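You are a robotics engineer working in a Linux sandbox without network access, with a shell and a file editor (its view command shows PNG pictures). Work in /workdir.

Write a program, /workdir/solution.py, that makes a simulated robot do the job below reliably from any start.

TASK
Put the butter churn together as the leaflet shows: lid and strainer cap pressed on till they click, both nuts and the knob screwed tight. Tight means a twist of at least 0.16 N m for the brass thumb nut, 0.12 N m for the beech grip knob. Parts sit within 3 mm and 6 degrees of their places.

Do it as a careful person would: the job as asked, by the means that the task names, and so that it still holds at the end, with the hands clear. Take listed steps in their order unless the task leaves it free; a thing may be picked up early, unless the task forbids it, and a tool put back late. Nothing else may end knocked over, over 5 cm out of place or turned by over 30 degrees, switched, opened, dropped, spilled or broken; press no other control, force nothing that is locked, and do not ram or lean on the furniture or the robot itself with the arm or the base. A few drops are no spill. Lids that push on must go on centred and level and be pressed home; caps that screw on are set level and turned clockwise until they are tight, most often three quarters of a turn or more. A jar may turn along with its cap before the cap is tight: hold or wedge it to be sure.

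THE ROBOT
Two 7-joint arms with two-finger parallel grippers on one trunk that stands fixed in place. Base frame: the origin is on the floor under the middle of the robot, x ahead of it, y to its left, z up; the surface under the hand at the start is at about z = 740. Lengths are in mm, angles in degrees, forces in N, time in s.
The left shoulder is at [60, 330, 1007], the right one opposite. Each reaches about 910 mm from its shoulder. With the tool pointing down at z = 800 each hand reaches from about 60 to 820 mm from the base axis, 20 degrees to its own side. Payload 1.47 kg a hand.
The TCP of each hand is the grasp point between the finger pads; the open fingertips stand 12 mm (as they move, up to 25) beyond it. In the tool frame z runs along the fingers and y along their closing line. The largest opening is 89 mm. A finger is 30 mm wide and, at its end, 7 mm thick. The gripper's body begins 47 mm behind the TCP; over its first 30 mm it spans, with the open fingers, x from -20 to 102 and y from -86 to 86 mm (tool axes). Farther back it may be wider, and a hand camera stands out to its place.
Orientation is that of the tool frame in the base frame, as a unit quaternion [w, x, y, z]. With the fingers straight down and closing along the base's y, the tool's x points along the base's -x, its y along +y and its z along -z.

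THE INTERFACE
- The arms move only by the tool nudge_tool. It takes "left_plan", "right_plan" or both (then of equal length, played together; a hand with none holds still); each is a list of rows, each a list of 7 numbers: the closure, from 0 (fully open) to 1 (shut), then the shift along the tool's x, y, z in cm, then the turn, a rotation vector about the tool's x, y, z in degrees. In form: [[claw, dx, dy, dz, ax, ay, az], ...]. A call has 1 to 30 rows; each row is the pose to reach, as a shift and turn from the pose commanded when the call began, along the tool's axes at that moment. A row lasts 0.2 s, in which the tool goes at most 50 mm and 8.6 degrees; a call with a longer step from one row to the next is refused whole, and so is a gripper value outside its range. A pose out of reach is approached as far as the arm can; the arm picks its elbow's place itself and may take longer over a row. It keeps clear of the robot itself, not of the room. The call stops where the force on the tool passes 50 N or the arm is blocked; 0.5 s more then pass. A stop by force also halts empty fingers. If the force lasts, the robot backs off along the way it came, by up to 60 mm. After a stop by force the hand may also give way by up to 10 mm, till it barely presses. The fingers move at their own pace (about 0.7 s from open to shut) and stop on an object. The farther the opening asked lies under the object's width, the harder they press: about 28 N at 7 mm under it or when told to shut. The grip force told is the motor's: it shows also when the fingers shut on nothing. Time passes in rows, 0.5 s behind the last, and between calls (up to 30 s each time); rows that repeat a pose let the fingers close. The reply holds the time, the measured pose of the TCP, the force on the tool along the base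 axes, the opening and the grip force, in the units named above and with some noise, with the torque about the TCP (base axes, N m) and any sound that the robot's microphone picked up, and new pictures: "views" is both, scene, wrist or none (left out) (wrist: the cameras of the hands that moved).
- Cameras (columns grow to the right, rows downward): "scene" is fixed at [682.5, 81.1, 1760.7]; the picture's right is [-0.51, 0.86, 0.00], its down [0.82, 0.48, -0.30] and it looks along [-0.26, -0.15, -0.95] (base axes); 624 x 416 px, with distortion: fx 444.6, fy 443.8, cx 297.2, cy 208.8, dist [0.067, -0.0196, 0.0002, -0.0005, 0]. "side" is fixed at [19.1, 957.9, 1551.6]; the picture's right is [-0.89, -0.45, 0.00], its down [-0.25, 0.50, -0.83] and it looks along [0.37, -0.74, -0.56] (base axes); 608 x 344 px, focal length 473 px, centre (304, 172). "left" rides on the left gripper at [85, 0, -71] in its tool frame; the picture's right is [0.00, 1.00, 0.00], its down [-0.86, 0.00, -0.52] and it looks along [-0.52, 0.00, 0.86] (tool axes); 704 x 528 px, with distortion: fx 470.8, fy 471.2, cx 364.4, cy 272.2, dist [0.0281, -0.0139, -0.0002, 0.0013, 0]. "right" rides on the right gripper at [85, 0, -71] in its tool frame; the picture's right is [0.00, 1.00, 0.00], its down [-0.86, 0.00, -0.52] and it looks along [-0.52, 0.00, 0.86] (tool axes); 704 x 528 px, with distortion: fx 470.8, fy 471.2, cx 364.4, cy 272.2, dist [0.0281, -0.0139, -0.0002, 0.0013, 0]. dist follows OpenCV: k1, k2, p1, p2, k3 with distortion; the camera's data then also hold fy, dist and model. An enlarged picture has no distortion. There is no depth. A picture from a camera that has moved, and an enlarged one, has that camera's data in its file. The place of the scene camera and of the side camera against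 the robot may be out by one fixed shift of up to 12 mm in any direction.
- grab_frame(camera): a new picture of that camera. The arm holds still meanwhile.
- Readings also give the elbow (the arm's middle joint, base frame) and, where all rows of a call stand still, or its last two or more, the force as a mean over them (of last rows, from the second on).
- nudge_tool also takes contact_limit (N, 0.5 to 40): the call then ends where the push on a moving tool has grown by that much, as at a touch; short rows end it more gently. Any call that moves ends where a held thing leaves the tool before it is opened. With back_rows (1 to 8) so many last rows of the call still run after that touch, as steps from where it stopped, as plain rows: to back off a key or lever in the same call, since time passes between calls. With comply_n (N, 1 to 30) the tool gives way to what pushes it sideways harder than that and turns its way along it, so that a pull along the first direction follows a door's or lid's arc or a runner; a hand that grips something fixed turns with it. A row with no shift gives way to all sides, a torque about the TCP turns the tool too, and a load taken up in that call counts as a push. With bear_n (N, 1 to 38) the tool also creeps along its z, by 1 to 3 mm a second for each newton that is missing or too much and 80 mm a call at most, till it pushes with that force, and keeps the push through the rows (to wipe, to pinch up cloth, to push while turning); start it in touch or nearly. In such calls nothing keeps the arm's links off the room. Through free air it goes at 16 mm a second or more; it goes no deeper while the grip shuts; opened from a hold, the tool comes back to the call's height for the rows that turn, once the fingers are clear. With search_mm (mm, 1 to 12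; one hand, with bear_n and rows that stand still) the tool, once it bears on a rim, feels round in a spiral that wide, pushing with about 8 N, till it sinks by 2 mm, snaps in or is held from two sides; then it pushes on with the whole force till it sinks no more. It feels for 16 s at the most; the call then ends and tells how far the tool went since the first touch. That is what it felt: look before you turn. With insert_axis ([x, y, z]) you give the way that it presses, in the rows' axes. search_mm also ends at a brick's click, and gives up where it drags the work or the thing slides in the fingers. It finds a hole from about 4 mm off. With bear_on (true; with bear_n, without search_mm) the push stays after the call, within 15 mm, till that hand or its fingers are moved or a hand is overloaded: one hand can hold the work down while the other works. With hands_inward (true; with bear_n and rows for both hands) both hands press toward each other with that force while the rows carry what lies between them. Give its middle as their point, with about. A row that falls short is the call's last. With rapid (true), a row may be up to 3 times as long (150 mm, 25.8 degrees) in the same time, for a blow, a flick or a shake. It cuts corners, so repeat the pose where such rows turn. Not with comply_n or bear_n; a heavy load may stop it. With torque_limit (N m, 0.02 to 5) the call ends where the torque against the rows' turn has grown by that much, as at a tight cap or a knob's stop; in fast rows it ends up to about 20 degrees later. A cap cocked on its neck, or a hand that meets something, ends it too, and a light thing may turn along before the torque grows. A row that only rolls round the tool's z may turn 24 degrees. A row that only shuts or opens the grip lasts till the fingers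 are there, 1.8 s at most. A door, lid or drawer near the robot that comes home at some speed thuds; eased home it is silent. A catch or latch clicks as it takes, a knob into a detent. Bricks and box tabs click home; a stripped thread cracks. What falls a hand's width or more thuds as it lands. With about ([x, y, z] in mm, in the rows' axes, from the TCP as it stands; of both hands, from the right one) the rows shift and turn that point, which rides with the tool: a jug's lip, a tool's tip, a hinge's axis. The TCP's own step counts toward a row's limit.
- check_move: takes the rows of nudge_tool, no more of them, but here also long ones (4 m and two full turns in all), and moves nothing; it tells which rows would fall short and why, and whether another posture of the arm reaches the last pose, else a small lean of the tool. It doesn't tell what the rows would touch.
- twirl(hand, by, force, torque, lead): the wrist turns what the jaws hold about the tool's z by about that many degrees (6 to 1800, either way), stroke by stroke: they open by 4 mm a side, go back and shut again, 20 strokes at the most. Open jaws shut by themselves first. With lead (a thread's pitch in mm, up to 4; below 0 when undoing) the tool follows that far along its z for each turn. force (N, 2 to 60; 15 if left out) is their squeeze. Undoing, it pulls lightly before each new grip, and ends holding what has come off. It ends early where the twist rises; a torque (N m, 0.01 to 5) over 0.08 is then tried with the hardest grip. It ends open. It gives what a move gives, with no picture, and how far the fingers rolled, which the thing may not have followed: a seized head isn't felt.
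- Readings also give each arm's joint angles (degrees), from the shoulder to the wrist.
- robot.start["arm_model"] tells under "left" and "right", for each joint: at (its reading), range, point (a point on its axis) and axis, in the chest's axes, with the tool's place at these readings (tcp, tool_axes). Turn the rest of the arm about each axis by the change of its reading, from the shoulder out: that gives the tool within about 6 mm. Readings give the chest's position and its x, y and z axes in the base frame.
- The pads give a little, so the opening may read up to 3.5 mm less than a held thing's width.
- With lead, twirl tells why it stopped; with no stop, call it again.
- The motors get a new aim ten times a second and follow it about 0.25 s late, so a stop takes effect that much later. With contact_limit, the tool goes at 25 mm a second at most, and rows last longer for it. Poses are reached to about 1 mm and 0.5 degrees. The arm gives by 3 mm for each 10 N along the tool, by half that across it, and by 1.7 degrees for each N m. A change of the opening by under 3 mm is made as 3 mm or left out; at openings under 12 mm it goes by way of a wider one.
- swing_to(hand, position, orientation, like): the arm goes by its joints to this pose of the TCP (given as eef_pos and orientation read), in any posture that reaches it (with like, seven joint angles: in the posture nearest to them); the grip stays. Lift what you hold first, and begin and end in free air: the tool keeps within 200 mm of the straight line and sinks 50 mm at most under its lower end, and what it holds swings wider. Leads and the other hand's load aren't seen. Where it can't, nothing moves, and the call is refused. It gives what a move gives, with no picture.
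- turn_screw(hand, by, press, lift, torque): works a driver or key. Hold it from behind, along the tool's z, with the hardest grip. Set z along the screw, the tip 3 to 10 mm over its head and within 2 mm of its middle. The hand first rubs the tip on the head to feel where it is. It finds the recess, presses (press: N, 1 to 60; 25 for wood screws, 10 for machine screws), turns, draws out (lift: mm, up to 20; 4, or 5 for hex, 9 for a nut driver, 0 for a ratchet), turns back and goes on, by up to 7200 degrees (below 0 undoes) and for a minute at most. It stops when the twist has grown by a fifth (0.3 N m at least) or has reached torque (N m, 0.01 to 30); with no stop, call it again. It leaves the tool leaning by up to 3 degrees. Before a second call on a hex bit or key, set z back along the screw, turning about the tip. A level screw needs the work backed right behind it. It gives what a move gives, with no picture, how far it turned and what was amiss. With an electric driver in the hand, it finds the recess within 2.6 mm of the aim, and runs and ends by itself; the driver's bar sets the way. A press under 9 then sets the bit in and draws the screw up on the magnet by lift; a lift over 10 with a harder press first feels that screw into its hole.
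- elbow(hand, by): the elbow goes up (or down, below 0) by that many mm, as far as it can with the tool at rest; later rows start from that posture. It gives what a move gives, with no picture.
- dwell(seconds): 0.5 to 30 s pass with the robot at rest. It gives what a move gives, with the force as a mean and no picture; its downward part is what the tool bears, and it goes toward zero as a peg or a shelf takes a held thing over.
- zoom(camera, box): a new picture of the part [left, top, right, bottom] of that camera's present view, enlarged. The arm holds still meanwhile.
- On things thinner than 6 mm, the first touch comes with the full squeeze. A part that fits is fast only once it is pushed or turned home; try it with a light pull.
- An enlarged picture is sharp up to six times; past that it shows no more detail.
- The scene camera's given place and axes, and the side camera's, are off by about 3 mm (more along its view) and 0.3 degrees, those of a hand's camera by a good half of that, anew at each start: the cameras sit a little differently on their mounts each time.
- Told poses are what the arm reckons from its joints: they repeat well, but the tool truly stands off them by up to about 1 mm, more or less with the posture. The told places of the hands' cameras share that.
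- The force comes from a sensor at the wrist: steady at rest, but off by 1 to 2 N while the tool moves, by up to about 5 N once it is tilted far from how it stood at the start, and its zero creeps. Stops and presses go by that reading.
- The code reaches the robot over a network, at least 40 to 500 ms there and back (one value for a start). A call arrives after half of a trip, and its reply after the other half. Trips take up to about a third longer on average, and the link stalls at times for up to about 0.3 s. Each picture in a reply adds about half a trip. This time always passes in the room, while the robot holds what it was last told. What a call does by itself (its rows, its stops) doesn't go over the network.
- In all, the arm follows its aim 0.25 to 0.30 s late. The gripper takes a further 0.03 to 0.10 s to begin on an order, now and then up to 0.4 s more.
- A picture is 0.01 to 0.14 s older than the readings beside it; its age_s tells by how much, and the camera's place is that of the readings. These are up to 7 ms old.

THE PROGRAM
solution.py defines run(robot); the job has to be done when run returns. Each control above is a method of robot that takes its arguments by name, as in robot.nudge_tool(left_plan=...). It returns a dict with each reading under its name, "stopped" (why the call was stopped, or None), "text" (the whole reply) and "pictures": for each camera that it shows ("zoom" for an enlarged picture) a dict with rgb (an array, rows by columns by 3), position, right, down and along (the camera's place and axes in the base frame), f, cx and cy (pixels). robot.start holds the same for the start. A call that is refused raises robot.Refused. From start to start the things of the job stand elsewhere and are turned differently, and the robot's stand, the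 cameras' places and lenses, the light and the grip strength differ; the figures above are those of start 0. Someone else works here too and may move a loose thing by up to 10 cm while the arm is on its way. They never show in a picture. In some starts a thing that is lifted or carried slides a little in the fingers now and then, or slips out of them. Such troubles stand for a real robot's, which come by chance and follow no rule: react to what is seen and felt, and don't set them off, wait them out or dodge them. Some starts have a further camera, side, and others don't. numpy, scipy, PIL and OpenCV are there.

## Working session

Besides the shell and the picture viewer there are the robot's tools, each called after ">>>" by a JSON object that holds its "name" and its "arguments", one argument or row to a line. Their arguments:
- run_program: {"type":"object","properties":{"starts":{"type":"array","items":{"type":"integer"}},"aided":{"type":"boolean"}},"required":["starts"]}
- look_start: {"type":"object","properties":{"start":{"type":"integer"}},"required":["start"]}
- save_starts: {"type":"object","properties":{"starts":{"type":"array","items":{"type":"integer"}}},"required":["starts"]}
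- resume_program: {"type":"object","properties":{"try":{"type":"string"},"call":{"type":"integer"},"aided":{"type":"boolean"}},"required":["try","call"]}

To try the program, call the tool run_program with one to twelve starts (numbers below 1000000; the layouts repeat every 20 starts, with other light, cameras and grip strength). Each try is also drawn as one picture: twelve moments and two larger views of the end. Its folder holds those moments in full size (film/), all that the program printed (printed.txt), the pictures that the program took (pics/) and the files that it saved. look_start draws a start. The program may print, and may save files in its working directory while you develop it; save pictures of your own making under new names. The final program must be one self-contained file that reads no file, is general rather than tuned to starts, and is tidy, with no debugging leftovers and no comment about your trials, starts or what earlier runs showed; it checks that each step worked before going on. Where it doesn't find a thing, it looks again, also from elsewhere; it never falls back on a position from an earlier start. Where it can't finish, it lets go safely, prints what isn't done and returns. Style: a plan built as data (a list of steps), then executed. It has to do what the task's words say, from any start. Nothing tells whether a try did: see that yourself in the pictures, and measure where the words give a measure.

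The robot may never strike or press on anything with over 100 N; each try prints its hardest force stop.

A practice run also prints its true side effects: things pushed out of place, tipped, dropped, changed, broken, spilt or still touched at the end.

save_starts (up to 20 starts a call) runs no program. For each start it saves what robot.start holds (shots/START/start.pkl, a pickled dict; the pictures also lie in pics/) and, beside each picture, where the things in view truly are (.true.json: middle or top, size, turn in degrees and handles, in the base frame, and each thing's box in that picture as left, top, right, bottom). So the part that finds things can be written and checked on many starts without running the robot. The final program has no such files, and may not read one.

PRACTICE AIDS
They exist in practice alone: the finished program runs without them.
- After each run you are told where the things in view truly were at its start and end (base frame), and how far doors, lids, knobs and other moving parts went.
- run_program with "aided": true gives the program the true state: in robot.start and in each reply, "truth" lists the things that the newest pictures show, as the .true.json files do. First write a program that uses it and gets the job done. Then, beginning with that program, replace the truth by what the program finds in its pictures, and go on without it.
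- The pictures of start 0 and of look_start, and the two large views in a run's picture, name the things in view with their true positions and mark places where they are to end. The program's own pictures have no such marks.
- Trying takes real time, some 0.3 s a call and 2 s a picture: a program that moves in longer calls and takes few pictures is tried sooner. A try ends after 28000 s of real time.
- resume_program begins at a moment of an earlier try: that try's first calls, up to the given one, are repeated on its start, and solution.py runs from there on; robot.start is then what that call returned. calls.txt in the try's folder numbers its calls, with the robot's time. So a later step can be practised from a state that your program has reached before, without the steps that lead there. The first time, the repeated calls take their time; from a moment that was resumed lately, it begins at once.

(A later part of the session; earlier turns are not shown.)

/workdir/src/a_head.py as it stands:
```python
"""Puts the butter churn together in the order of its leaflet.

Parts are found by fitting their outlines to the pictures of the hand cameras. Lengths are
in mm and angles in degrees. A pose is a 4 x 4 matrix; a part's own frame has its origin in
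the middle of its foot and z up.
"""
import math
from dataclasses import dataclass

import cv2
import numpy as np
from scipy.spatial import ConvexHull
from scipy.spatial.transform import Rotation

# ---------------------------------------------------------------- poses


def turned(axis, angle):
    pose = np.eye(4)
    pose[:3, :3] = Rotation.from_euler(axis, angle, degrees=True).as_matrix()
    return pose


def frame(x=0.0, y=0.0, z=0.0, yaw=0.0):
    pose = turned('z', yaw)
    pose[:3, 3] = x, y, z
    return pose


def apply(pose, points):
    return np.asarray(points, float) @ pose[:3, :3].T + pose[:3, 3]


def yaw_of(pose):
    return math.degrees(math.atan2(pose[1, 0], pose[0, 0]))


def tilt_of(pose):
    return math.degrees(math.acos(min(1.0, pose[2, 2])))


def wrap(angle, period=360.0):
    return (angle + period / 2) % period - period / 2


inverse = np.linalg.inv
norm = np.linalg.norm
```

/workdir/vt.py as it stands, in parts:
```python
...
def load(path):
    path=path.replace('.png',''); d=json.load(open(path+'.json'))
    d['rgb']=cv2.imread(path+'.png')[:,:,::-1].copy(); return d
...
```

```bash
cd /workdir; cat src/d_vision.py src/e_hand.py; cat vt.py
```

```text
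# ---------------------------------------------------------------- vision


class View:
    """A picture without distortion, as a field of edges.

    Each pixel holds the squared colour gradient as a complex number, so that an edge counts
    the same whichever of its sides is the brighter.
    """

    COLOURS = np.array([[0.33, 0.33, 0.33], [1.2, -1.2, 0], [0, 1.2, -1.2]], np.float32)

    def __init__(self, picture, eye_shift=(0, 0, 0)):
        self.eye = np.array(picture['position'], float) + eye_shift
        axes = np.array([picture['right'], picture['down'], picture['along']], float)
        self.focal = picture['f']
        lens = np.array([[self.focal, 0, picture['cx']],
                         [0, picture.get('fy') or self.focal, picture['cy']], [0, 0, 1]])
        self.matrix = lens @ axes
        rgb = np.asarray(picture['rgb'], np.float32)
        if picture.get('dist') is not None:
            rgb = cv2.undistort(rgb, lens, np.array(picture['dist'], float))
        self.rgb = rgb
        self.size = np.array(rgb.shape[1::-1])
        self.colours = np.log(rgb + 25) @ self.COLOURS.T
        self.fields = {}

    def field(self, blur):
        """The edges at this blur (px), and the level at which one stands out from the grain."""
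        blur = round(max(blur, 0.8), 1)
        if blur not in self.fields:
            soft = cv2.GaussianBlur(self.colours, (0, 0), blur)
            gradient = cv2.Sobel(soft, -1, 1, 0) + 1j * cv2.Sobel(soft, -1, 0, 1)
            edges = ((gradient * blur / 3.2) ** 2).sum(axis=2).astype(np.complex64)
            self.fields[blur] = edges, 6 * np.median(np.abs(edges)) + 0.04 ** 2
        return self.fields[blur]

    def project(self, points):
        image = (np.asarray(points) - self.eye) @ self.matrix.T
        return image[..., :2] / np.maximum(image[..., 2:], 1.0)

    def scale(self, point):
        """Pixels for each mm at this point."""
        return self.focal / ((point - self.eye) @ self.matrix[2])

    def shows(self, pixels, border=3):
        return ((pixels > border) & (pixels < self.size - 1 - border)).all(axis=-1)

    def edge_points(self, shape, pose, count, others):
        """The shape's outline in the picture: points, their pixels and the normals there."""
        points, runs = shape.outline(pose, self, count, others)
        pixels = self.project(points)
        runs = self.project(points + 0.1 * runs) - pixels
        return points, pixels, runs[:, ::-1] * (1, -1) / (norm(runs, axis=1)[:, None] + 1e-9)

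    def match(self, pixels, normals, reach, scale):
        """For each pixel the signed way to the likeliest edge along its normal, and its strength."""
        edges, grain = self.field(min(2.5, max(0.2 * scale, reach / 10)))
        steps = np.arange(-math.ceil(2 * reach) - 1, math.ceil(2 * reach) + 2)
        probes = (pixels[:, None] + steps[:, None] * normals[:, None]).astype(np.float32)
        found = cv2.remap(edges.view(np.float32).reshape(*edges.shape, 2), probes, None, cv2.INTER_LINEAR)
        found = found[..., 0] + 1j * found[..., 1]
        across = (found * (normals[:, :1] - 1j * normals[:, 1:]) ** 2).real
        before, here, after = across[:, :-2], across[:, 1:-1], across[:, 2:]
        peak = (here > before) & (here >= after) & (here > 0)
        ways = steps[1:-1] + 0.5 * (after - before) / np.where(peak, 2 * here - before - after, np.inf)
        strength = peak * here / (np.abs(found[:, 1:-1]) + grain)
        best = (strength * np.abs(here) ** 0.15 * np.exp(-0.5 * (ways / reach) ** 2)).argmax(axis=1)
        rows = np.arange(len(pixels))
        return ways[rows, best], strength[rows, best]


def moved(pose, pivot, change):
    """The pose after a shift (mm) and a turn (degrees) in the pivot's frame."""
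    step = np.eye(4)
    step[:3, :3] = Rotation.from_rotvec(change[3:], degrees=True).as_matrix()
    step[:3, 3] = change[:3]
    return pivot @ step @ inverse(pivot) @ pose


def fit(shape, pose, views, slack, others=(), pivot=None, reach=2.5):
    """Moves the pose till the shape's outline lies on the pictures' edges.

    slack says how far it is expected to shift and turn along the six ways of the pivot's
    frame. Gives the pose and the share of the outline that was found there.
    """
    pivot = pose if pivot is None else pivot
    slack, change, score = np.array(slack, float), np.zeros(6), 0.0
    for reach in np.geomspace(reach, 0.3, 7):
        now = moved(pose, pivot, change)
        probes = [moved(pose, pivot, change + 0.01 * way) @ inverse(now) for way in np.diag(slack)]
        found, total = [], 0
        for view in views:
            points, pixels, normals = view.edge_points(shape, now, 500, others)
            total += len(points)
            inside = view.shows(pixels)
            if inside.sum() < 12:
                continue
            points, pixels, normals = points[inside], pixels[inside], normals[inside]
            scale = view.scale(points.mean(axis=0))
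            spread = max(reach * scale, 1.2)
            ways, strength = view.match(pixels, normals, spread, scale)
            slopes = [((view.project(apply(probe, points)) - pixels) * normals).sum(axis=1) * 100
                      for probe in probes]
            found.append(np.column_stack([np.transpose(slopes) / spread, ways / spread, strength]))
        if not found:
            return pose, 0.0
        found = np.vstack(found)
        slopes, misses, strength = found[:, :6], found[:, 6], found[:, 7]
        step, so_far = np.zeros(6), change / np.maximum(slack, 1e-9)
        for width in (1.5, 0.8, 0.5, 0.5):
            weight = 0.3 * strength / (1 + ((misses - slopes @ step) / width) ** 2) ** 2
            step = np.linalg.solve(slopes.T * weight @ slopes + np.eye(6), slopes.T * weight @ misses - so_far)
        change = change + step * slack
        score = (strength * np.exp(-0.5 * (misses - slopes @ step) ** 2)).sum() / max(len(found), 0.7 * total)
    return moved(pose, pivot, change), float(score)


def grid(*spans, step):
    """Shifts along three axes, up to the given span each."""
    marks = [np.arange(-(span // step), span // step + 1) * step for span in spans]
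    return np.stack(np.meshgrid(*marks), axis=-1).reshape(-1, 3)


def search(shape, view, poses, shifts, step, others=(), keep=3):
    """Tries each pose with each shift. Gives the few distinct ones that fit the edges best."""
    edges, grain = view.field(0.7 * step * view.scale(apply(poses[len(poses) // 2], shape.middle)))
    edges = np.pad(edges / (np.abs(edges) + grain), 1)
    shifted = (shifts @ view.matrix.T).T.astype(np.float32)[:, :, None]
    hits = []
    for pose in poses:
        points, _, normals = view.edge_points(shape, pose, 120, others)
        if len(points) < 15:
            continue
        image = ((points - view.eye) @ view.matrix.T).T.astype(np.float32)[:, None] + shifted
        columns, rows = (np.clip(image[k] / np.maximum(image[2], 1) + 1.5, 0, view.size[k] + 1).astype(int)
                         for k in (0, 1))
        scores = (edges[rows, columns] @ (normals[:, 0] - 1j * normals[:, 1]) ** 2).real / len(points)
        hits += [(scores[k], pose, shifts[k]) for k in np.argsort(-scores)[:30]]
    best, marks = [], shape.corners[::max(1, len(shape.corners) // 12)]
    for _, pose, shift in sorted(hits, key=lambda hit: -hit[0]):
        pose = frame(*shift) @ pose
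        if all(norm(apply(pose, marks) - apply(other, marks), axis=1).max() > 3 * step for other in best):
            best.append(pose)
            if len(best) == keep:
                break
    return best

# ---------------------------------------------------------------- hands

DOWN = np.diag([-1.0, 1, -1, 1])
FULL_OPENING = 89.0
CAMERA_OUT, CAMERA_UP = 85.0, 71.0


class Trouble(Exception):
    """Something did not go as it should."""


class Slipped(Trouble):
    """The held part has left the fingers."""


def tool_pose(stance):
    """A stance is x, y, z of the TCP, the hand's yaw, and its lean about the closing line."""
    return frame(*stance[:4]) @ turned('y', stance[4]) @ DOWN


def tip_reach(opening):
    """How far the fingertips stand beyond the TCP."""
    return float(np.interp(opening, [8, 16, 26, 36, 50, 70, 88.8], [25, 25.1, 24.9, 24.2, 22.7, 18.5, 12.2]))


class Hand:
    def __init__(self, robot, side, readings):
        self.robot, self.side, self.readings = robot, side, readings
        self.closure = 1 - self.opening / FULL_OPENING
        self.wrist_sense = 1 if side == 'right' else -1
        self.yaw_offset = yaw_of(self.pose @ DOWN) + self.roll
        self.camera_fix = np.eye(4)

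    # What the hand reads

    def reading(self, name):
        return np.array(self.readings[f'{self.side}_{name}'], float)

    @property
    def opening(self):
        return float(self.reading('gripper_width'))

    @property
    def roll(self):
        """The wrist's angle; it grows as the hand turns clockwise, seen from behind."""
        return self.wrist_sense * self.reading('joint angles')[6]

    @property
    def pose(self):
        pose = frame(*self.reading('eef_pos'))
        pose[:3, :3] = Rotation.from_quat(np.roll(self.reading('orientation'), -1)).as_matrix()
        return pose

    @property
    def stance(self):
        pose, rough = self.pose, self.yaw_offset - self.roll
        yaw = rough + wrap(math.degrees(math.atan2(-pose[0, 1], pose[1, 1])) - rough)
        rest = frame(yaw=-yaw) @ pose @ DOWN
        return np.array([*pose[:3, 3], yaw, math.degrees(math.atan2(rest[0, 2], rest[2, 2]))])

    # Moves

    def call(self, control, **arguments):
        reply = getattr(self.robot, control)(**arguments)
        self.readings.update(reply)
        return reply

    def play(self, rows, **options):
        """Plays rows of shifts (mm) and turns. Gives why they were stopped, if they were."""
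        plan = [[self.closure, *(float(v) / 10 for v in row[:3]), *map(float, row[3:])] for row in rows]
        stopped = self.call('nudge_tool', **{f'{self.side}_plan': plan}, **options)['stopped']
        if stopped and 'held thing' in stopped:
            raise Slipped('the part slipped out of the fingers')
        return stopped

    def go(self, goal, pace=40.0, **options):
        """Goes straight to the stance, by pace mm a row. Gives why it was stopped, if it was."""
        way = np.asarray(goal, float) - self.stance
        count = max(1, math.ceil(max(norm(way[:3]) / pace, norm(way[3:]) / 7.8)))
        path = np.linspace(goal - way, goal, count + 1)[1:]
        for leg in np.array_split(path, math.ceil(max(count / 29, norm(way[3:]) / 160))):
            steps = inverse(self.pose) @ np.array([tool_pose(stance) for stance in leg])
            turns = Rotation.from_matrix(steps[:, :3, :3]).as_rotvec(degrees=True)
            stopped = self.play(np.hstack([steps[:, :3, 3], turns]), **options)
            if stopped:
                return stopped
            miss = np.abs(self.stance - leg[-1])
            if not options and miss.max() > 12:
                return 'the pose is out of reach'
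        return None

    def move(self, goal, pace=40.0):
        stopped = self.go(np.asarray(goal, float), pace)
        if stopped:
            raise Trouble(f'the {self.side} hand was stopped: {stopped}')

    def set_opening(self, opening):
        self.closure = float(np.clip(1 - opening / FULL_OPENING, 0, 1))
        self.play([[0] * 6] * 2)

    # Pictures

    def view(self, reply, camera):
        picture = dict(reply['pictures'][camera])
        fix = self.pose @ self.camera_fix @ inverse(self.pose)
        picture['position'] = apply(fix, picture['position'])
        for axis in ('right', 'down', 'along'):
            picture[axis] = fix[:3, :3] @ np.asarray(picture[axis], float)
        return View(picture)

import json,glob,os,sys,time
exec(''.join(open('/workdir/src/'+f).read() for f in ('a_head.py','b_shape.py','c_models.py','d_vision.py')))
np.set_printoptions(precision=2,suppress=True,linewidth=170)
from PIL import Image,ImageDraw
def load(path):
    path=path.replace('.png',''); d=json.load(open(path+'.json'))
    d['rgb']=cv2.imread(path+'.png')[:,:,::-1].copy(); return d
NAMES={'glass churn jar':'jar','beech dasher':'dasher','brass washer':'washer','brass pinion':'pinion','crank wheel':'wheel','red bearing bar':'bar','red churn lid':'lid','brass thumb nut':'nut','white strainer cap':'cap','beech grip knob':'knob','washer rest':'rest','dasher block':'block','leaflet':'leaflet'}
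def tpose(t):
    k=NAMES[t['name']]; off={'lid':5.5,'wheel':11.5}.get(k,0); a=np.radians(t['yaw'])
    return k,frame(t['centre'][0]-off*np.cos(a),t['centre'][1]-off*np.sin(a),t['foot_top_z'][0],t['yaw'])
def truths(path):
    d=json.load(open(path.replace('.png','')+'.true.json')); d=d['things'] if isinstance(d,dict) else d
    return [tpose(t) for t in d if t['name'] in NAMES]
def overlay(view,items,crop=True,w=640,h=480,text='',n=260):
    im=np.clip(view.rgb,0,255).astype(np.uint8); allp=[]
    for it in items:
        shape,pose=it[:2]; others=it[2] if len(it)>2 else ()
        _,px,nr=view.edge_points(shape,pose,n,others); allp.append(px)
    P=np.vstack(allp); P=P[view.shows(P)] if view.shows(P).any() else np.array([[0,0],view.size])
    lo,hi=(P.min(0)-10,P.max(0)+10) if crop else (np.zeros(2),view.size)
    s=min(w/(hi-lo)[0],h/(hi-lo)[1]); c=(lo+hi)/2
    M=np.array([[s,0,w/2-s*c[0]],[0,s,h/2-s*c[1]]]); out=cv2.warpAffine(im,M,(w,h),flags=cv2.INTER_CUBIC)
    for px,col in zip(allp,[(0,255,0),(0,255,255),(255,0,255),(255,255,0)]*9):
        for p in px@M[:,:2].T+M[:,2]:
            if abs(p).max()<5000: cv2.circle(out,(int(p[0]*16),int(p[1]*16)),14,col,-1,cv2.LINE_AA,4)
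    cv2.putText(out,text,(4,16),0,0.5,(255,255,0),1,cv2.LINE_AA); return out
def sheet(ims,cols=3,out='/tmp/m.png'):
    ims=list(ims); ims+= [np.zeros_like(ims[0])]*(-len(ims)%cols)
    Image.fromarray(np.vstack([np.hstack(ims[i:i+cols]) for i in range(0,len(ims),cols)])).save(out)
def show(p): return np.array([*p[:3,3],yaw_of(p),tilt_of(p)])
```

```bash
cd /workdir; cat ba.py; cat /tmp/t5.py; cat /tmp/t6.py; cat /tmp/ds.py
```

```text
"""Offline adjustment of model dimensions on runs/*/ds.pkl"""
exec(open('/workdir/vt.py').read())
import pickle
from scipy.spatial import cKDTree
import scipy.sparse as sp
def fingers(p,w=88.8):
    S=[]
    for s in (1,-1):
        y=lambda a,b: sorted((s*(w/2+a),s*(w/2+b))); e=p['e']
        S+=[np.vstack([block((-p['hw'],p['hw']),y(p['pad'],p['out']),(e-32,e)),block((-p['pw'],p['pw']),y(p['in'],p['in']),(e-32,e-p['pe']))]),block((-8,8),y(p['out'],p['rib']),(e-32,e-p['rz']))]
    return Shape(S,period=360)
M={}
M['fingers']=(fingers,dict(e=12.58,hw=13.46,pad=3.16,out=9.45,pw=13.41,pe=2.73,rib=14.1,rz=8,**{'in':-0.34}))
M['lid']=(lambda p:Shape([lathe((p['r']-p['c0'],0),(p['r'],1),(p['r'],p['h']-1),(p['r']-p['c1'],p['h']),sides=64),lathe((p['br'],p['h']),(p['br'],p['bh'])),
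   lathe((p['sr'],p['h']),(p['sr'],p['sh']-0.8),(p['sr']-0.8,p['sh']),at=(p['sx'],p['sy'])),lathe((p['kr'],p['h']),(p['kr'],p['kh']-1),(p['kr']-0.7,p['kh']),at=(p['kx'],p['ky']),sides=16),
   block((p['x0'],p['x1']),(p['sl'],p['y']),(p['z1'],p['z2'])),block((p['x0'],p['x1']),(-p['y'],-p['sl']),(p['z1'],p['z2'])),
   np.vstack([rectangle((p['x0'],p['x1']),(-p['y'],p['y']),p['z1']),rectangle((p['x0'],p['x1']),(-p['ny'],p['ny']),p['z0'])]),
   *[lathe((p['kr'],p['z2']),(p['kr'],p['th']-1),(p['kr']-0.7,p['th']),at=(p['tx'],s*p['ty']),sides=16) for s in (1,-1)]],
   [circle(p['hr'],p['bh'])],[block((p['x0']-3,54),(-12,12),(p['h'],p['z0']))],period=360),
   dict(r=53.2,c0=.3,c1=1,h=16.5,br=13,bh=20.5,sr=8,sh=26,sx=-14,sy=-35,kr=3,kh=30,kx=-34,ky=12,x0=41,x1=67,sl=5.5,y=35,z0=41,z1=59,z2=72,ny=12,th=92,tx=54,ty=24,hr=5.5))
M['wheel']=(lambda p:Shape([lathe((p['r'],p['z0']),(p['r'],p['z1']),sides=64),lathe((p['hr'],p['z1']),(p['hr'],p['hz']-2),(p['hr']-2,p['hz'])),lathe((5,p['hz']),(5,54.5)),
   lathe((p['br']-2.5,54.5),(p['br'],p['b0']),(p['br'],p['b1'])),np.array([(x,s*y,z) for x,y in((0,p['w0']),(p['x'],p['w1'])) for s in (1,-1) for z in (p['a0'],p['a1'])]),
   lathe((p['er'],p['a0']),(p['er'],p['e1']),at=(p['x'],0)),
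   lathe((p['r0'],p['e1']),(p['r1'],p['h1']),(p['r2'],p['h2']),(p['r3'],p['h3']),at=(p['x'],0))],[circle(p['ri'],p['z1'])],period=360),
   dict(r=40,z0=4.5,z1=9,hr=9,hz=26.5,br=9,b0=57.5,b1=66,w0=7.8,w1=6.5,x=52,a0=60,a1=65.5,er=8,e1=66,r0=6.5,r1=10,h1=88,r2=11,h2=102,r3=10.3,h3=110,ri=31))
M['dasher']=(lambda p:Shape([block((-p['r'],p['r']),(-p['t'],p['t']),(p['z0'],p['z1'])),block((-p['t'],p['t']),(-p['r'],p['r']),(p['z0'],p['z1'])),
   lathe((p['wr'],24.6),(p['wr'],p['wz']-1),(p['wr']-1,p['wz'])),lathe((p['sr'],p['wz']),(p['sr'],p['sz'])),np.vstack([square(p['q'],p['sz']),square(p['q'],p['qz']),square(p['q1'],p['tz'])])],period=90),
   dict(r=38,t=2.5,z0=27,z1=94.5,wr=8.5,wz=117,sr=5,sz=142,q=7,qz=160,q1=3.5,tz=164))
M['washer']=(lambda p:Shape(ring((p['ri'],p['z0']),(p['r'],p['z0']),(p['r'],p['z']),(p['r']-.7,p['h']),(p['ri']+.7,p['h']),(p['ri'],p['z']))),dict(r=11.5,z0=0,z=2.3,h=3,ri=5.5))
def gearp(p,z):
    tooth=[(p['root'],-p['w0'],z),(p['tip'],-p['w1'],z),(p['tip'],p['w1'],z),(p['root'],p['w0'],z)]
    return np.vstack([apply(turned('z',k*30),tooth) for k in range(12)])
M['pinion']=(lambda p:Shape([],[gearp(p,p['h']),square(p['q'],p['h'])],[lathe((8.5,0),(8.5,p['h']))],period=90),dict(root=8.9,tip=11.5,w0=1.45,w1=.55,h=16,q=7.8))
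M['bar']=(lambda p:Shape([block((-p['x'],p['x']),(-p['y'],p['y']),(p['z0'],p['h'])),lathe((p['r'],p['h']),(p['r'],p['z1']),(p['r1'],p['z2']))],
   [circle(p['hr'],p['h'],(0,s*p['hy']),24) for s in (1,-1)],period=180),dict(x=13,y=35,z0=0,h=10,r=5.5,z1=17,r1=3.8,z2=19,hr=3.8,hy=24))
M['nut']=(lambda p:Shape([],[circle(p['r1'],p['h']),circle(p['hr'],p['h'],sides=24)],[lathe((8.3,0),(8.3,5)),lathe((11.2,5),(11.2,16))]),dict(r1=10.5,h=17,hr=3.3))
M['cap']=(lambda p:Shape([lathe((p['r'],p['z0']),(p['r'],p['h']-p['c']),(p['r1'],p['h']))]),dict(r=11.5,z0=0.3,c=1.5,r1=10,h=17))
M['knob']=(lambda p:Shape([lathe((p['n'],21),(p['r0'],p['z0']),(p['r1'],p['z1']),(p['r2'],p['z2']),(p['r3'],p['z3'])),lathe((p['f'],0.2),(p['n'],21))]),dict(n=9,f=9,r0=15,z0=36,r1=15,z1=47,r2=12,z2=52.5,r3=6,z3=55))
M['jar']=(lambda p:Shape([lathe((p['r'],p['z0']),(p['r'],p['z1']),sides=48)],[circle(p['ro'],p['zo']),circle(p['ri'],p['zi']),circle(p['rf'],p['zf']),circle(p['rs'],p['zs']),circle(p['rh'],p['zs'])],clear=True),
   dict(r=58,z0=4,z1=112,ro=50.5,zo=142,ri=47,zi=142,rf=54,zf=8,rs=10,zs=28,rh=5.5))
if os.path.exists('ba.json'):
    saved=json.load(open('ba.json'))
    for k,v in saved['par'].items(): M[k][1].update({a:b for a,b in v.items() if a in M[k][1]})
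else: saved={'par':{},'cam':{}}
def fixed_view(pic,tool,fix):
    p=dict(pic); F=tool@fix@inverse(tool); p['position']=apply(F,p['position'])
    for a in ('right','down','along'): p[a]=F[:3,:3]@np.asarray(p[a],float)
    return View(p)
def calibrate(F,pic,tool):
    v=View(pic); c=search(F,v,[tool],grid(7,7,8,step=0.8)@tool[:3,:3].T,0.8)
    q,s=max([fit(F,p,[v],[3,3,3,.2,.2,.2],reach=1.2) for p in c],key=lambda r:r[1])
    return inverse(q)@tool,s,v,q
def vec(f): return np.array([*f[:3,3],*Rotation.from_matrix(f[:3,:3]).as_rotvec(degrees=True)])
exec(open('/workdir/ba.py').read())
F=M['fingers'][0](M['fingers'][1]); A=[]; ims=[]
for s in range(20):
    r=pickle.load(open('shots/%d/start.pkl'%s,'rb'))
    for h in ('left','right'):
        q=r[h+'_orientation']; T=np.eye(4); T[:3,:3]=Rotation.from_quat([*q[1:],q[0]]).as_matrix(); T[:3,3]=r[h+'_eef_pos']
        fix,sc,v,q=calibrate(F,r['pictures'][h],T); A.append([*vec(fix),sc])
        if (s,h) in ((5,'right'),(11,'right')):
            v.rgb=255*(v.rgb/255)**0.6; o=overlay(v,[(F,q)],crop=False,w=1760,h=1320); ims.append(np.hstack([o[780:,:620],o[780:,-560:]]))
A=np.array(A); print(A[:14]); print(A.mean(0),A.std(0),A.min(0)); sheet(ims,1)
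exec(open('/workdir/ba.py').read())
O=pickle.load(open('/tmp/ba_obs.pkl','rb')); ims=[]
for a in sys.argv[1:]:
    k,js=a.split(':'); L=[o for o in O if o[0]==k]; S=M[k][0](M[k][1])
    for j in js.split(','):
        _,pic,tool,fix,pose=L[int(j)]; v=fixed_view(pic,tool,fix); v.rgb=255*(v.rgb/255)**0.75
        if k=='fingers': ims.append(overlay(v,[(S,pose)],crop=False,w=2112,h=1584,n=700)[900:1380,60:700])
        else: ims.append(overlay(v,[(S,pose)],text=k+j,n=300 if k in('jar','lid','dasher') else 130))
sheet(ims)

import json
NAMES={'glass churn jar':'jar','beech dasher':'dasher','brass washer':'washer','brass pinion':'pinion','crank wheel':'wheel','red bearing bar':'bar','red churn lid':'lid','brass thumb nut':'nut','white strainer cap':'cap','beech grip knob':'knob','washer rest':'rest','dasher block':'block','leaflet':'leaflet'}
def tpose(t):
    k=NAMES[t['name']]; off={'lid':5.5,'wheel':11.5}.get(k,0); a=np.radians(t['yaw'])
    return k,frame(t['centre'][0]-off*np.cos(a),t['centre'][1]-off*np.sin(a),t['foot_top_z'][0],t['yaw'])
def things(r):
    t=r['truth']; return t['things'] if isinstance(t,dict) else t
def run(robot):
    import pickle
    R=dict(robot.start); H={s:Hand(robot,s,R) for s in ('left','right')}
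    T={}
    for t in things(robot.start): k,p=tpose(t); T[k]=p
    log=[]
    def keep(h,r,cam,kind):
        log.append(dict(side=h.side,kind=kind,tool=h.pose,pic=r['pictures'][cam],truth=[tpose(t) for t in things(r)],opening=h.opening))
    for side,kinds,yaws in (('left',['jar','dasher','lid','cap','knob'],[0,90,180,270]),('right',['wheel','washer','nut','pinion','bar'],[0,-90,-180,-270])):
        h=H[side]; home=h.stance
        sg=1 if side=='left' else -1
        for y in (110,260):
            h.move([470,sg*y,1110,0,0]); r=h.call('grab_frame',camera=side); keep(h,r,side,'survey')
            for t in things(r): k,p=tpose(t); T[k]=p
        for yaw,lean in [(y,0) for y in yaws]+[(yaws[3],-30),(yaws[1],-30)]:
            for k in kinds:
                sh=SHAPES[k]; top=T[k][2,3]+sh.corners[:,2].max()
                z=max(top+75,890)
                if lean: z=max(z,950)
                mid=apply(T[k],sh.middle); st=np.array([mid[0],mid[1],z,yaw,lean])
                if lean: st[:3]=mid-tool_pose(st)[:3,2]*(z-mid[2])/0.866
                cur=h.stance; up=cur.copy(); up[2]=max(1010,cur[2]); h.move(up); up=st.copy(); up[2]=max(1010,z)
                try: h.move(up); h.move(st)
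                except Trouble as e: print(k,yaw,e); continue
                cam=h.pose@np.array([[0,-.8563,-.5165,85],[1,0,0,0],[0,-.5165,.8563,-71],[0,0,0,1]])
                c=apply(inverse(cam),apply(T[k],sh.corners)); uv=c[:,:2]/c[:,2:]*470.8+(364.4,272.2)
                m=(uv.min(0)+uv.max(0))/2; b=max((np.ptp(uv,axis=0)/2*(0.75,1)).max()+18,44)
                b=min(b,264); m=np.clip(m,(b*4/3,b),(704-b*4/3,528-b))
                r=h.call('zoom',camera=side,box=[int(m[0]-b*4/3),int(m[1]-b),int(m[0]+b*4/3),int(m[1]+b)]); keep(h,r,'zoom',k)
        up=h.stance; up[2]=1060; h.move(up); h.move([400,sg*330,1080,0,0])
    pickle.dump(log,open('ds.pkl','wb')); print(R['clock'])
```

```bash
cd /workdir; cat proto0.py; python3 -c "
import json; d=json.load(open('ba.json')); 
for k,v in d['par'].items(): print(k,{a:round(b,2) for a,b in v.items()})
print(d['cam'])"; cat ba_run.py; cat shots/3/pics/000_scene.true.json | head -c 2500
```

```text
import numpy as np, cv2, math
from scipy.spatial.transform import Rotation as Rot
def q2R(q): return Rot.from_quat([q[1],q[2],q[3],q[0]]).as_matrix()
def R2q(R):
    q=Rot.from_matrix(R).as_quat(); return [float(q[3]),float(q[0]),float(q[1]),float(q[2])]
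def Rz(a): return Rot.from_euler('z',a,degrees=True).as_matrix()
def Ry(a): return Rot.from_euler('y',a,degrees=True).as_matrix()
def Rx(a): return Rot.from_euler('x',a,degrees=True).as_matrix()
DOWN=np.diag([-1.,1,-1])
CAM=np.array([85.,0,-71]); CAMZ=np.array([-0.5165,0,0.8563])
class H:
    def __init__(s,robot):
        s.r=robot; s.last=robot.start; s.claw={'left':0.,'right':0.}
    def pose(s,h): return np.array(s.last[h+'_eef_pos'],float), q2R(s.last[h+'_orientation'])
    def move(s,h,p,R=None,claw=None,step=40,astep=8,hold=1,**kw):
        p0,R0=s.pose(h)
        if R is None: R=R0
        if claw is not None: s.claw[h]=claw
        d=R0.T@(np.array(p,float)-p0); rv=Rot.from_matrix(R0.T@R).as_rotvec(degrees=True)
        n=max(1,int(math.ceil(max(np.linalg.norm(d)/step,np.linalg.norm(rv)/astep))))
        if n+hold>30:
            f=0.5
            s.move(h,p0+R0@d*f,R0@Rot.from_rotvec(rv*f,degrees=True).as_matrix(),step=step,astep=astep,hold=0)
            return s.move(h,p,R,step=step,astep=astep,hold=hold,**kw)
        rows=[[s.claw[h]]+list(d*min(k,n)/n/10)+list(rv*min(k,n)/n) for k in range(1,n+hold+1)]
        rows=[[float(x) for x in r] for r in rows]
        s.last=s.r.nudge_tool(**{h+'_plan':rows},**kw)
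        if s.last['stopped']: print('STOP',s.last['stopped'])
        return s.last
    def look(s,h,target,R,dist,**kw):
        p=np.array(target,float)-R@(CAM+CAMZ*dist)
        return s.move(h,p,R,**kw)
def proj(pic,P):
    d=np.atleast_2d(np.array(P,float))-pic['position']
    x=d@pic['right']; y=d@pic['down']; z=d@pic['along']; x=x/z; y=y/z
    if pic.get('dist') is not None:
        k1,k2,p1,p2,k3=pic['dist']; r2=x*x+y*y; g=1+k1*r2+k2*r2*r2+k3*r2**3
        x,y=x*g+2*p1*x*y+p2*(r2+2*x*x), y*g+p1*(r2+2*y*y)+2*p2*x*y
    return np.stack([pic['cx']+pic['f']*x,pic['cy']+pic.get('fy',pic['f'])*y],1)
def zoom_at(robot,hand,target,half):
    pic=robot.grab_frame(camera=hand)['pictures'][hand]
    u,v=proj(pic,target)[0]; dist=(np.array(target)-pic['position'])@pic['along']
    b=half*pic['f']/dist
    box=[int(max(0,u-b*4/3)),int(max(0,v-b)),int(min(704,u+b*4/3)),int(min(528,v+b))]
    return robot.zoom(camera=hand,box=box)
def things(r):
    t=r['truth']
    if isinstance(t,dict): t=t['things']
    return t
def look_R(along,down):
    a=np.array(along,float); a/=np.linalg.norm(a); d=np.array(down,float); d-=a*(d@a); d/=np.linalg.norm(d)
    r=np.cross(d,a)
    C=np.stack([r,d,a],1)
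    Ct=np.stack([[0,1,0],[-0.8563,0,-0.5165],CAMZ],1)
    U,_,Vt=np.linalg.svd(C@Ct.T); return U@Vt
def cl(w): return float(np.clip(1-w/89.,0,1))
def e(w): return float(np.interp(w,[8,16,26,36,50,70,88.8],[25,25.1,24.9,24.2,22.7,18.5,12.2]))
np.set_printoptions(precision=1,suppress=True)
class P(H):
    def short(s,h,tag=''):
        r=s.last; extra=[l for l in r['text'].split('\n') if not any(l.startswith(k) for k in ('clock','left_','right_','chest','left joints','right joints','truth'))]
        print(tag,'|',r[h+'_eef_pos'],r[h+'_ft_force'],r[h+'_wrist_torque'],r[h+'_gripper_width'],[x[:330] for x in extra])
    def truth(s,*names):
        r=s.r.grab_frame(camera='scene'); T={}
        for t in things(r):
            T.setdefault(t['name'],t)
            if any(n in t['name'] for n in names): print('   T',t['name'],t['centre'],t['yaw'],t['tilt'],t['foot_top_z'])
        return T
    def exact(s,h,p,R,**kw):
        s.move(h,p,R,hold=2,**kw)
        for i in range(4):
            p0,R0=s.pose(h); d=R0.T@(np.array(p)-p0); rv=Rot.from_matrix(R0.T@R).as_rotvec(degrees=True)
            if np.linalg.norm(d[:2])<0.35 and abs(d[2])<0.6: break
            row=[s.claw[h]]+list(d/10)+list(rv); up=list(row); up[3]-=0.2
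            s.last=s.r.nudge_tool(**{h+'_plan':[[float(x) for x in q] for q in (up,row,row)]})
    def rel(s,h,d,n=None,**kw):
        _,R=s.pose(h); d=R.T@np.array(d,float); n=n or max(2,min(30,int(np.linalg.norm(d)/2)))
        s.last=s.r.nudge_tool(**{h+'_plan':[[s.claw[h]]+[float(x) for x in d*k/n/10]+[0,0,0] for k in range(1,n+1)]},**kw); return s.last
    def still(s,h,n=4,claw=None,**kw):
        if claw is not None: s.claw[h]=claw
        s.last=s.r.nudge_tool(**{h+'_plan':[[s.claw[h],0,0,0,0,0,0]]*n},**kw); return s.last
    def pick(s,h,xy,tipz,yaw,w,pre,up=1060):
        R=Rz(yaw)@DOWN; z=tipz+e(w)
        s.move(h,[xy[0],xy[1],max(z+40,1030)],R,claw=cl(pre)); s.exact(h,[xy[0],xy[1],z],R,step=25)
        s.still(h,5,claw=1); s.short(h,'grip')
        s.move(h,[xy[0],xy[1],z+30],R,step=10); s.move(h,[xy[0],xy[1],up],R,step=25)
def lidframe(t,zb):
    a=np.radians(t['yaw']); c=np.array(t['centre'][:2])-5.5*np.array([np.cos(a),np.sin(a)])
    return lambda x,y,z: np.array([c[0]+x*np.cos(a)-y*np.sin(a),c[1]+x*np.sin(a)+y*np.cos(a),zb+z])
def stroke(h,hand,w,tq=0.12):
    sg=1 if hand=='right' else -1
    j=sg*h.last[hand+'_joint angles'][6]
    back=j+160; rows=[]; o=cl(w+7)
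    nb=int(math.ceil(abs(back)/23.5)); nf=14
    if abs(back)>5:
        rows=[[o,0,0,0,0,0,0]]+[[o,0,0,0,0,0,-back*k/nb] for k in range(1,nb+1)]
        h.last=h.r.nudge_tool(**{hand+'_plan':rows})
    rows=[[cl(w-8),0,0,0,0,0,0]]*2+[[cl(w-8),0,0,0,0,0,320*k/nf] for k in range(1,nf+1)]
    h.last=h.r.nudge_tool(**{hand+'_plan':rows},torque_limit=tq); h.claw[hand]=cl(w-8)
    h.short(hand,'stroke'); print('    ',h.last[hand+'_joint angles'],h.last['clock'])
    return h.last['stopped']
def tighten(h,hand,n,step=3):
    for i in range(n):
        h.last=h.r.nudge_tool(**{hand+'_plan':[[1,0,0,0,0,0,step]]*3}); h.claw[hand]=1
        print('tq',h.last[hand+'_joint angles'][6],h.last[hand+'_wrist_torque'],h.last[hand+'_ft_force'],h.last[hand+'_gripper_width'],[l for l in h.last['text'].split('\n') if 'heard' in l])
fingers {'e': 12.6, 'hw': 13.64, 'pad': 3.17, 'out': 9.1, 'pw': 13.45, 'pe': 2.55, 'rib': 14.24, 'rz': 7.8, 'in': -0.26}
lid {'r': 53.01, 'c0': 0.07, 'c1': 1.08, 'h': 15.74, 'br': 13.1, 'bh': 19.52, 'sr': 7.65, 'sh': 24.76, 'sx': -14.15, 'sy': -35.22, 'kr': 3.04, 'kh': 29.03, 'kx': -34.02, 'ky': 11.91, 'x0': 40.23, 'x1': 65.91, 'sl': 6.48, 'y': 35.18, 'z0': 40.24, 'z1': 59.27, 'z2': 70.39, 'ny': 11.14, 'th': 91.64, 'tx': 53.14, 'ty': 24.03, 'hr': 5.19}
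wheel {'r': 40.07, 'z0': 4.44, 'z1': 9.22, 'hr': 9.0, 'hz': 26.11, 'br': 9.04, 'b0': 57.46, 'b1': 66.24, 'w0': 8.22, 'w1': 7.1, 'x': 51.94, 'a0': 60.15, 'a1': 64.27, 'er': 7.1, 'e1': 65.59, 'r0': 6.9, 'r1': 11.41, 'h1': 92.92, 'r2': 11.32, 'h2': 100.36, 'r3': 10.98, 'h3': 107.42, 'ri': 30.81}
dasher {'r': 37.5, 't': 3.02, 'z0': 26.53, 'z1': 92.66, 'wr': 8.5, 'wz': 115.08, 'sr': 4.98, 'sz': 142.73, 'q': 7.07, 'qz': 160.26, 'q1': 3.82, 'tz': 163.5}
washer {'r': 11.52, 'z0': 0.85, 'z': 2.76, 'h': 3.05, 'ri': 5.54}
pinion {'root': 9.62, 'tip': 12.45, 'w0': 1.62, 'w1': 0.87, 'h': 15.79, 'q': 7.8}
bar {'x': 12.95, 'y': 34.94, 'z0': 0.72, 'h': 10.05, 'r': 5.97, 'z1': 17.31, 'r1': 4.2, 'z2': 19.23, 'hr': 3.65, 'hy': 23.96}
nut {'r1': 10.51, 'h': 17.32, 'hr': 3.32}
cap {'r': 11.53, 'z0': 0.04, 'c': 0.85, 'r1': 11.25, 'h': 15.68}
knob {'n': 9.24, 'f': 9.03, 'r0': 14.95, 'z0': 35.78, 'r1': 14.94, 'z1': 47.64, 'r2': 13.63, 'z2': 50.47, 'r3': 6.0, 'z3': 55.0}
jar {'r': 57.68, 'z0': 5.18, 'z1': 111.74, 'ro': 50.37, 'zo': 138.23, 'ri': 47.99, 'zi': 141.55, 'rf': 54.92, 'zf': 5.89, 'rs': 10.82, 'zs': 27.24, 'rh': 5.09}
{'022_start2left': [1.196844794054959, 2.269230324622344, -1.0428311425387304, -0.04483817488734165, -0.14235493264035537, -0.17876526271052745], '022_start2right': [-0.8833113958149877, 0.7617578240843753, 1.7996818038578404, 0.13565978372871257, 0.06345270818051914, -0.2325428570737557], '022_start7left': [2.0763180946796322, -0.5200167846714883, 0.04902547109951637, 0.13513831124855588, -0.1722986564212554, 0.016774641970168012], '022_start7right': [-1.401065808808537, -0.6991404251418805, 1.8269862779750166, -0.026322158493980667, 0.12076301068441118, 0.07551429828227939], 's0left': [-1.2910742553472088, -0.7900384429679054, 0.21980038526782827, 0.0007511860383321734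, -0.0010292181000481923, 0.007402219366932858], 's0right': [-1.8871992621883078, 1.6139254251012753, 0.19772692133456626, 0.07597018988085386, 0.0018271155040702604, -0.08508718760416148], 's1left': [-0.045661323355680974, 0.7317738460347928, 1.1366361815722534, -0.010204460648950262, 0.0028890348662440227, -0.01235624408734709], 's1right': [3.978599802405888, 1.7095148700151737, -4.293965064579617, 0.005250140149811284, 0.022335521242048604, -0.016357981390835663], 's2left': [1.1105240452633929, 2.1786834933077683, -1.4760293916747653, 0.06637079299399974, 0.012486295458582687, -0.08321421326660897], 's2right': [-0.3602850124190115, 1.3440864849020522, 1.9065072687624203, 0.15270736540056237, 0.002334132523775251, -0.1655459819812814], 's3left': [1.0066558523282467, -0.5925324580855746, 1.6174689188837534, 0.11965455371218703, 0.01049393506406369, -0.10670391727575178], 's3right': [-0.3961710978098108, -1.9738103642187128, 0.525326381152043, 0.0732624681403015, -0.0003477313592141207, -0.053578059753023675], 's4left': [-0.6795688411830609, 0.47990625127197967, 2.7853980765271937, 0.0035437005523819977, 0.02040816415777573, -0.024799042304933464], 's4right': [-0.5502414885714146, 0.19930749223116404, 1.2072768944743235, -0.03718832716613859, 0.017730648319371715, 0.02297044882479454], 's5left': [6.355245840176571, -4.44512315648517, -5.452009564059599, -0.05570427883502845, -0.0068179819317428485, 0.043062829234831165], 's5right': [-2.0599179667942, -0.9335032693212354, 3.84531676367934, 0.050164367508987756, -6.734611328534604e-05, -0.03865265468763135], 's6left': [-0.07382798313620993, 2.0053135181050887, -1.5520567269517669, 0.008666880177672164, 0.006218448738278789, -0.02194832732312284], 's6right': [1.0504009906586176, 0.4024431320785859, 0.7696639868872177, 0.009655329380190536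, 0.01689728928047855, -0.009229343163902498], 's7left': [1.9618333976404962, -0.8030066736907585, -0.09041181863676365, 0.04267438689788729, 0.022349622254145836, -0.0352437956775031], 's7right': [-1.1576680026695765, -0.552202266374001, 1.8357410706618347, -0.09580652142962509, 0.02066128311051208, 0.09419849569831007], 's8left': [-0.5244143799073343, -1.7458051764624571, -1.5052294501498151, 0.03928745340655403, 0.014612202654081485, -0.02802588874832846], 's8right': [0.584243367204758, 0.6781526508791323, -1.13704308140967, 0.03502981195072742, 0.01880419790362219, -0.03498306572508794], 's9left': [0.8906794451283001, 0.17698941113902897, 0.38907678849478505, 0.010684314522912186, -0.0041569187927108925, -0.020384263973408253], 's9right': [-2.9797486502626347, -0.7882986241024394, 0.3322317361984368, -0.055946069116733915, -0.0009505182575106155, 0.05108389158454717], 's10left': [0.32782555240577005, 0.009576095009107508, -0.711343844089101, -0.0009615374424454773, 0.020843107512197784, -0.0009920773162750858], 's10right': [-1.993804521067396, -1.0773689167221046, 1.1223628981754794, 0.017889447409913904, 0.0027294323638757606, -0.010079753425559659], 's11left': [-2.0189932788772866, 1.895032879732169, 1.1127333677069526, 0.012089124227167913, 0.007073303786119962, -0.014743848907404433], 's11right': [1.0250336114449863, 0.04941840062217402, 1.7441336966704226, 0.00572446248737859, 0.011754786925771301, 0.00043603256246105623], 's12left': [1.3790453159920057, 1.6299190108780117, 0.8321689707212723, -0.023181061913290894, 0.032239782785390525, -0.009968229830702162], 's12right': [-0.9600772809113436, 0.25360049115955746, 1.9903061055443019, 0.0399880584465883, 0.010889055454499892, -0.03789960028863472], 's13left': [-0.6466618751317192, -1.2353851761601427, -2.0715369472823357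, 0.012016030844465234, 0.007448698618659647, 0.003308780329751511], 's13right': [-0.21921953599455768, 0.7693136689781341, 1.1240016134778632, -0.041816835152287284, 0.009111920785565105, 0.04187001632542094], 's14left': [1.1672805709919338, 0.11936005189519126, -2.0454242797470044, -0.047968353433371254, 0.015879896821693593, 0.04238670863111291], 's14right': [1.7679897976653003, -0.9557313201552614, -3.7873922150400725, 0.04518065573359382, 0.0039532065214437796, -0.036619529063384705], 's15left': [0.656617471063502, 1.517945392928107, 1.5451069832765645, 0.0035680046927260432, 0.02219179887836551, -0.02026578152180077], 's15right': [-2.0712772519687124, -1.5821810857551963, 4.134468935375648, 0.13356395051096642, 0.0040076995296081585, -0.12250382970658003], 's16left': [2.808265397682583, 0.2907339864260779, -5.163576598255597, -0.004183159857365332, 0.001906983766882641, -0.020316783188365644], 's16right': [-1.720746099300812, 0.9810585849813845, -0.7780657357926805, -0.009910645660579693, -0.0046511226064105075, -0.005821940819613133], 's17left': [0.9252119661101995, -2.2180536773287876, 0.8273888488604948, -0.01680400767957653, -0.006844422142198423, 0.009828396959424038], 's17right': [0.33959848761158296, 1.5918951897550309, -1.725670880209651, 0.13367584519881778, -0.010393269997095568, -0.13187450532238734], 's18left': [0.8745870132692966, 1.1231422395353354, 1.6239337054795149, -0.011867170716741806, 0.002805407223065872, -0.001336092774020081], 's18right': [-0.4975567931993066, -0.1710242208292484, 0.15790765173602975, -0.07302382137121619, 0.0007229789224604523, 0.066579116761194], 's19left': [-0.6428488088078431, 0.03788807192116276, -0.800613225573467, -0.005397397008754362, 0.015572034507953868, -0.0057806447177477915], 's19right': [-0.31650956246716083,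 0.10559220890107615, 1.4302932030372881, -0.012668343544243916, 0.006878125359478424, 0.011862721619237312]}
exec(open('/workdir/ba.py').read())
obs=[]; cam={}; objs={}
F=M['fingers'][0](M['fingers'][1])
for f in sorted(glob.glob('runs/*/ds.pkl')):
    for o in pickle.load(open(f,'rb')):
        o['cam']=f.split('/')[1]+o['side']
        if o['kind']=='survey': o['kind']='fingers'
        else:
            c=[p for k,p in o['truth'] if k==o['kind']]
            if not c: continue
            p=min(c,key=lambda p:norm(p[:2,3]-o['tool'][:2,3])); o['obj']=(f,o['kind'],tuple(p[:2,3].round())); objs[o['obj']]=p
        obs.append(o)
for s in range(0,20):
    r=pickle.load(open('shots/%d/start.pkl'%s,'rb'))
    for h in ('left','right'):
        q=r[h+'_orientation']; T=np.eye(4); T[:3,:3]=Rotation.from_quat([*q[1:],q[0]]).as_matrix(); T[:3,3]=r[h+'_eef_pos']
        obs.append(dict(kind='fingers',cam='s%d'%s+h,tool=T,pic=r['pictures'][h]))
for o in obs:
    if o['kind']=='fingers' and o['cam'] not in cam:
        cam[o['cam']]=moved(np.eye(4),np.eye(4),np.array(saved['cam'][o['cam']])) if o['cam'] in saved['cam'] else calibrate(F,o['pic'],o['tool'])[0]
    o['jit']=np.zeros(6)
idx={}; n=0
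def add(key,k):
    global n
    idx[key]=np.arange(n,n+k); n+=k
for k in M: add(k,len(M[k][1]))
for c in cam: add(c,6)
for c in objs: add(c,3)
for i,o in enumerate(obs):
    if o['kind']!='fingers': add(i,6)
I=np.eye(4); reaches=[float(x) for x in sys.argv[1:]]
for it,reach in enumerate(reaches):
    Hh=np.zeros((n,n)); g=np.zeros(n); stats={}
    for kind,(mk,par) in M.items():
        S=mk(par); SP=[mk({**par,k:v+0.1}) for k,v in par.items()]
        for i,o in enumerate(obs):
            if o['kind']!=kind: continue
            fix=moved(I,I,o['jit'])@cam[o['cam']]
            v=fixed_view(o['pic'],o['tool'],fix); pose=o['tool'] if kind=='fingers' else objs[o['obj']]
            pts,px,nr=v.edge_points(S,pose,500,()); ok=v.shows(px,6); pts,px,nr=pts[ok],px[ok],nr[ok]
            if len(pts)<10: continue
            sc=v.scale(pts.mean(0)); spread=max((min(reach,0.4) if kind=='fingers' else reach)*sc,1.2); ways,st=v.match(px,nr,spread,sc)
            J=[]; cols=list(idx[kind])
            for S2 in SP:
                _,p2,n2=v.edge_points(S2,pose,1500,()); d,j=cKDTree(np.hstack([p2,6*(n2[:,:1]**2-n2[:,1:]**2),12*n2[:,:1]*n2[:,1:]])).query(np.hstack([px,6*(nr[:,:1]**2-nr[:,1:]**2),12*nr[:,:1]*nr[:,1:]]))
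                x=((p2[j]-px)*n2[j]).sum(1)*np.sign((n2[j]*nr).sum(1))/0.1; J.append(np.where(np.abs(x)<2.2*sc,x,0))
            def slope(D): return ((v.project(apply(D,pts))-px)*nr).sum(1)/0.01
            JC=[slope(inverse(moved(I,o['tool'],0.01*e))) for e in np.eye(6)]
            J+=JC; cols+=list(idx[o['cam']])
            if kind!='fingers':
                J+=JC+[slope(moved(I,pose,0.01*np.eye(6)[k])) for k in (0,1,5)]; cols+=list(idx[i])+list(idx[o['obj']])
            J=np.array(J).T/sc; r=ways/sc; w=st/(1+(ways/spread/0.7)**2)**2/0.25**2*0.15
            cols=np.array(cols); Hh[np.ix_(cols,cols)]+=J.T*w@J; g[cols]+=J.T*w@r
            stats.setdefault(kind,[]).append((st*np.exp(-.5*(r/.3)**2)).mean())
    def prior(key,sig,cur):
        j=idx[key]; Hh[j,j]+=1/np.array(sig)**2; g[j]-=cur/np.array(sig)**2
    for k in M: prior(k,0.5,0)
    for c in cam: prior(c,[1.7,1.7,2.2,.2,.2,.2],vec(cam[c]))
    for c in objs: prior(c,[3,3,3 if M[c[1]][0](M[c[1]][1]).period else 1e-3],0)
    for i,o in enumerate(obs):
        if i in idx: prior(i,[.25,.25,.25,.05,.05,.05],o['jit'])
    x=np.linalg.solve(Hh,g)
    for k in M:
        for (a,b),d in zip(list(M[k][1].items()),x[idx[k]]): M[k][1][a]=b+float(d)
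    for c in cam: cam[c]=moved(I,I,x[idx[c]])@cam[c]
    for c in objs: d=x[idx[c]]; objs[c]=moved(objs[c],objs[c],np.array([d[0],d[1],0,0,0,d[2]]))
    for i,o in enumerate(obs):
        if i in idx: o['jit']=o['jit']+x[idx[i]]
    print(it,{k:round(float(np.mean(v)),2) for k,v in stats.items()},flush=True)
for k in M: print(k,{a:round(b,2) for a,b in M[k][1].items()})
A=np.array([vec(c) for c in cam.values()]); print(A[:4],A.mean(0),A.std(0)); print('jit',np.std([o['jit'] for o in obs if o['kind']!='fingers'],axis=0))
print([ (c[1],(objs[c][:2,3]-c[2]).round(1).tolist()) for c in objs])
json.dump({'par':{k:M[k][1] for k in M},'cam':{c:vec(f).tolist() for c,f in cam.items()}},open('ba.json','w'))
pickle.dump([(o['kind'],o['pic'],o['tool'],moved(I,I,o['jit'])@cam[o['cam']],o['tool'] if o['kind']=='fingers' else objs[o['obj']]) for o in obs[:130]],open('/tmp/ba_obs.pkl','wb'))
{"time_s": 0.0, "things": [{"name": "glass churn jar", "centre": [519.0, 27.0, 811.0], "size": [116.0, 116.0, 142.0], "yaw": -104.0, "tilt": 0, "foot_top_z": [740.0, 882.0], "box": [305, 170, 360, 225]}, {"name": "beech dasher", "centre": [393.0, 186.0, 828.0], "size": [76.0, 76.0, 164.0], "yaw": -77.0, "tilt": 0, "foot_top_z": [746.0, 910.0], "box": [355, 101, 387, 136]}, {"name": "brass washer", "centre": [629.0, -327.0, 755.0], "size": [23.0, 22.0, 3.0], "yaw": -78.0, "tilt": 0, "foot_top_z": [754.0, 757.0], "box": [206, 303, 215, 313]}, {"name": "brass pinion", "centre": [367.0, -34.0, 748.0], "size": [23.0, 23.0, 16.0], "yaw": -110.0, "tilt": 0, "foot_top_z": [740.0, 756.0], "box": [274, 148, 284, 159]}, {"name": "crank wheel", "centre": [636.0, -176.0, 795.0], "size": [103.0, 80.0, 111.0], "yaw": -94.0, "tilt": 0, "foot_top_z": [740.0, 851.0], "box": [246, 262, 293, 298]}, {"name": "red bearing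 bar", "centre": [551.0, -129.0, 749.0], "size": [26.0, 70.0, 19.0], "yaw": 19.0, "tilt": 0, "foot_top_z": [740.0, 759.0], "box": [260, 226, 289, 254]}, {"name": "red churn lid", "centre": [614.0, 208.0, 786.0], "size": [122.0, 113.0, 93.0], "yaw": -80.0, "tilt": 0, "foot_top_z": [740.0, 833.0], "box": [391, 181, 441, 231]}, {"name": "brass thumb nut", "centre": [482.0, -278.0, 748.0], "size": [23.0, 23.0, 17.0], "yaw": -101.0, "tilt": 0, "foot_top_z": [740.0, 757.0], "box": [198, 236, 210, 245]}, {"name": "brass thumb nut", "centre": [531.0, -273.0, 748.0], "size": [23.0, 23.0, 17.0], "yaw": -112.0, "tilt": 0, "foot_top_z": [740.0, 757.0], "box": [209, 254, 221, 263]}, {"name": "white strainer cap", "centre": [442.0, 301.0, 748.0], "size": [23.0, 23.0, 17.0], "yaw": -60.0, "tilt": 0, "foot_top_z": [740.0, 757.0], "box": [414, 117, 425, 129]}, {"name": "beech grip knob", "centre": [514.0, 398.0, 768.0], "size": [30.0, 30.0, 55.0], "yaw": -64.0, "tilt": 0, "foot_top_z": [740.0, 795.0], "box": [465, 123, 484, 138]}, {"name": "dasher block", "centre": [393.0, 186.0, 753.0], "size": [80.0, 80.0, 26.0], "yaw": -97.0, "tilt": 0, "foot_top_z": [740.0, 766.0], "box": [347, 103, 389, 145]}, {"name": "washer rest", "centre": [629.0, -327.0, 747.0], "size": [50.0, 40.0, 14.0], "yaw": -78.0, "tilt": 0, "foot_top_z": [740.0, 754.0], "box": [197, 294, 225, 321]}]}
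```

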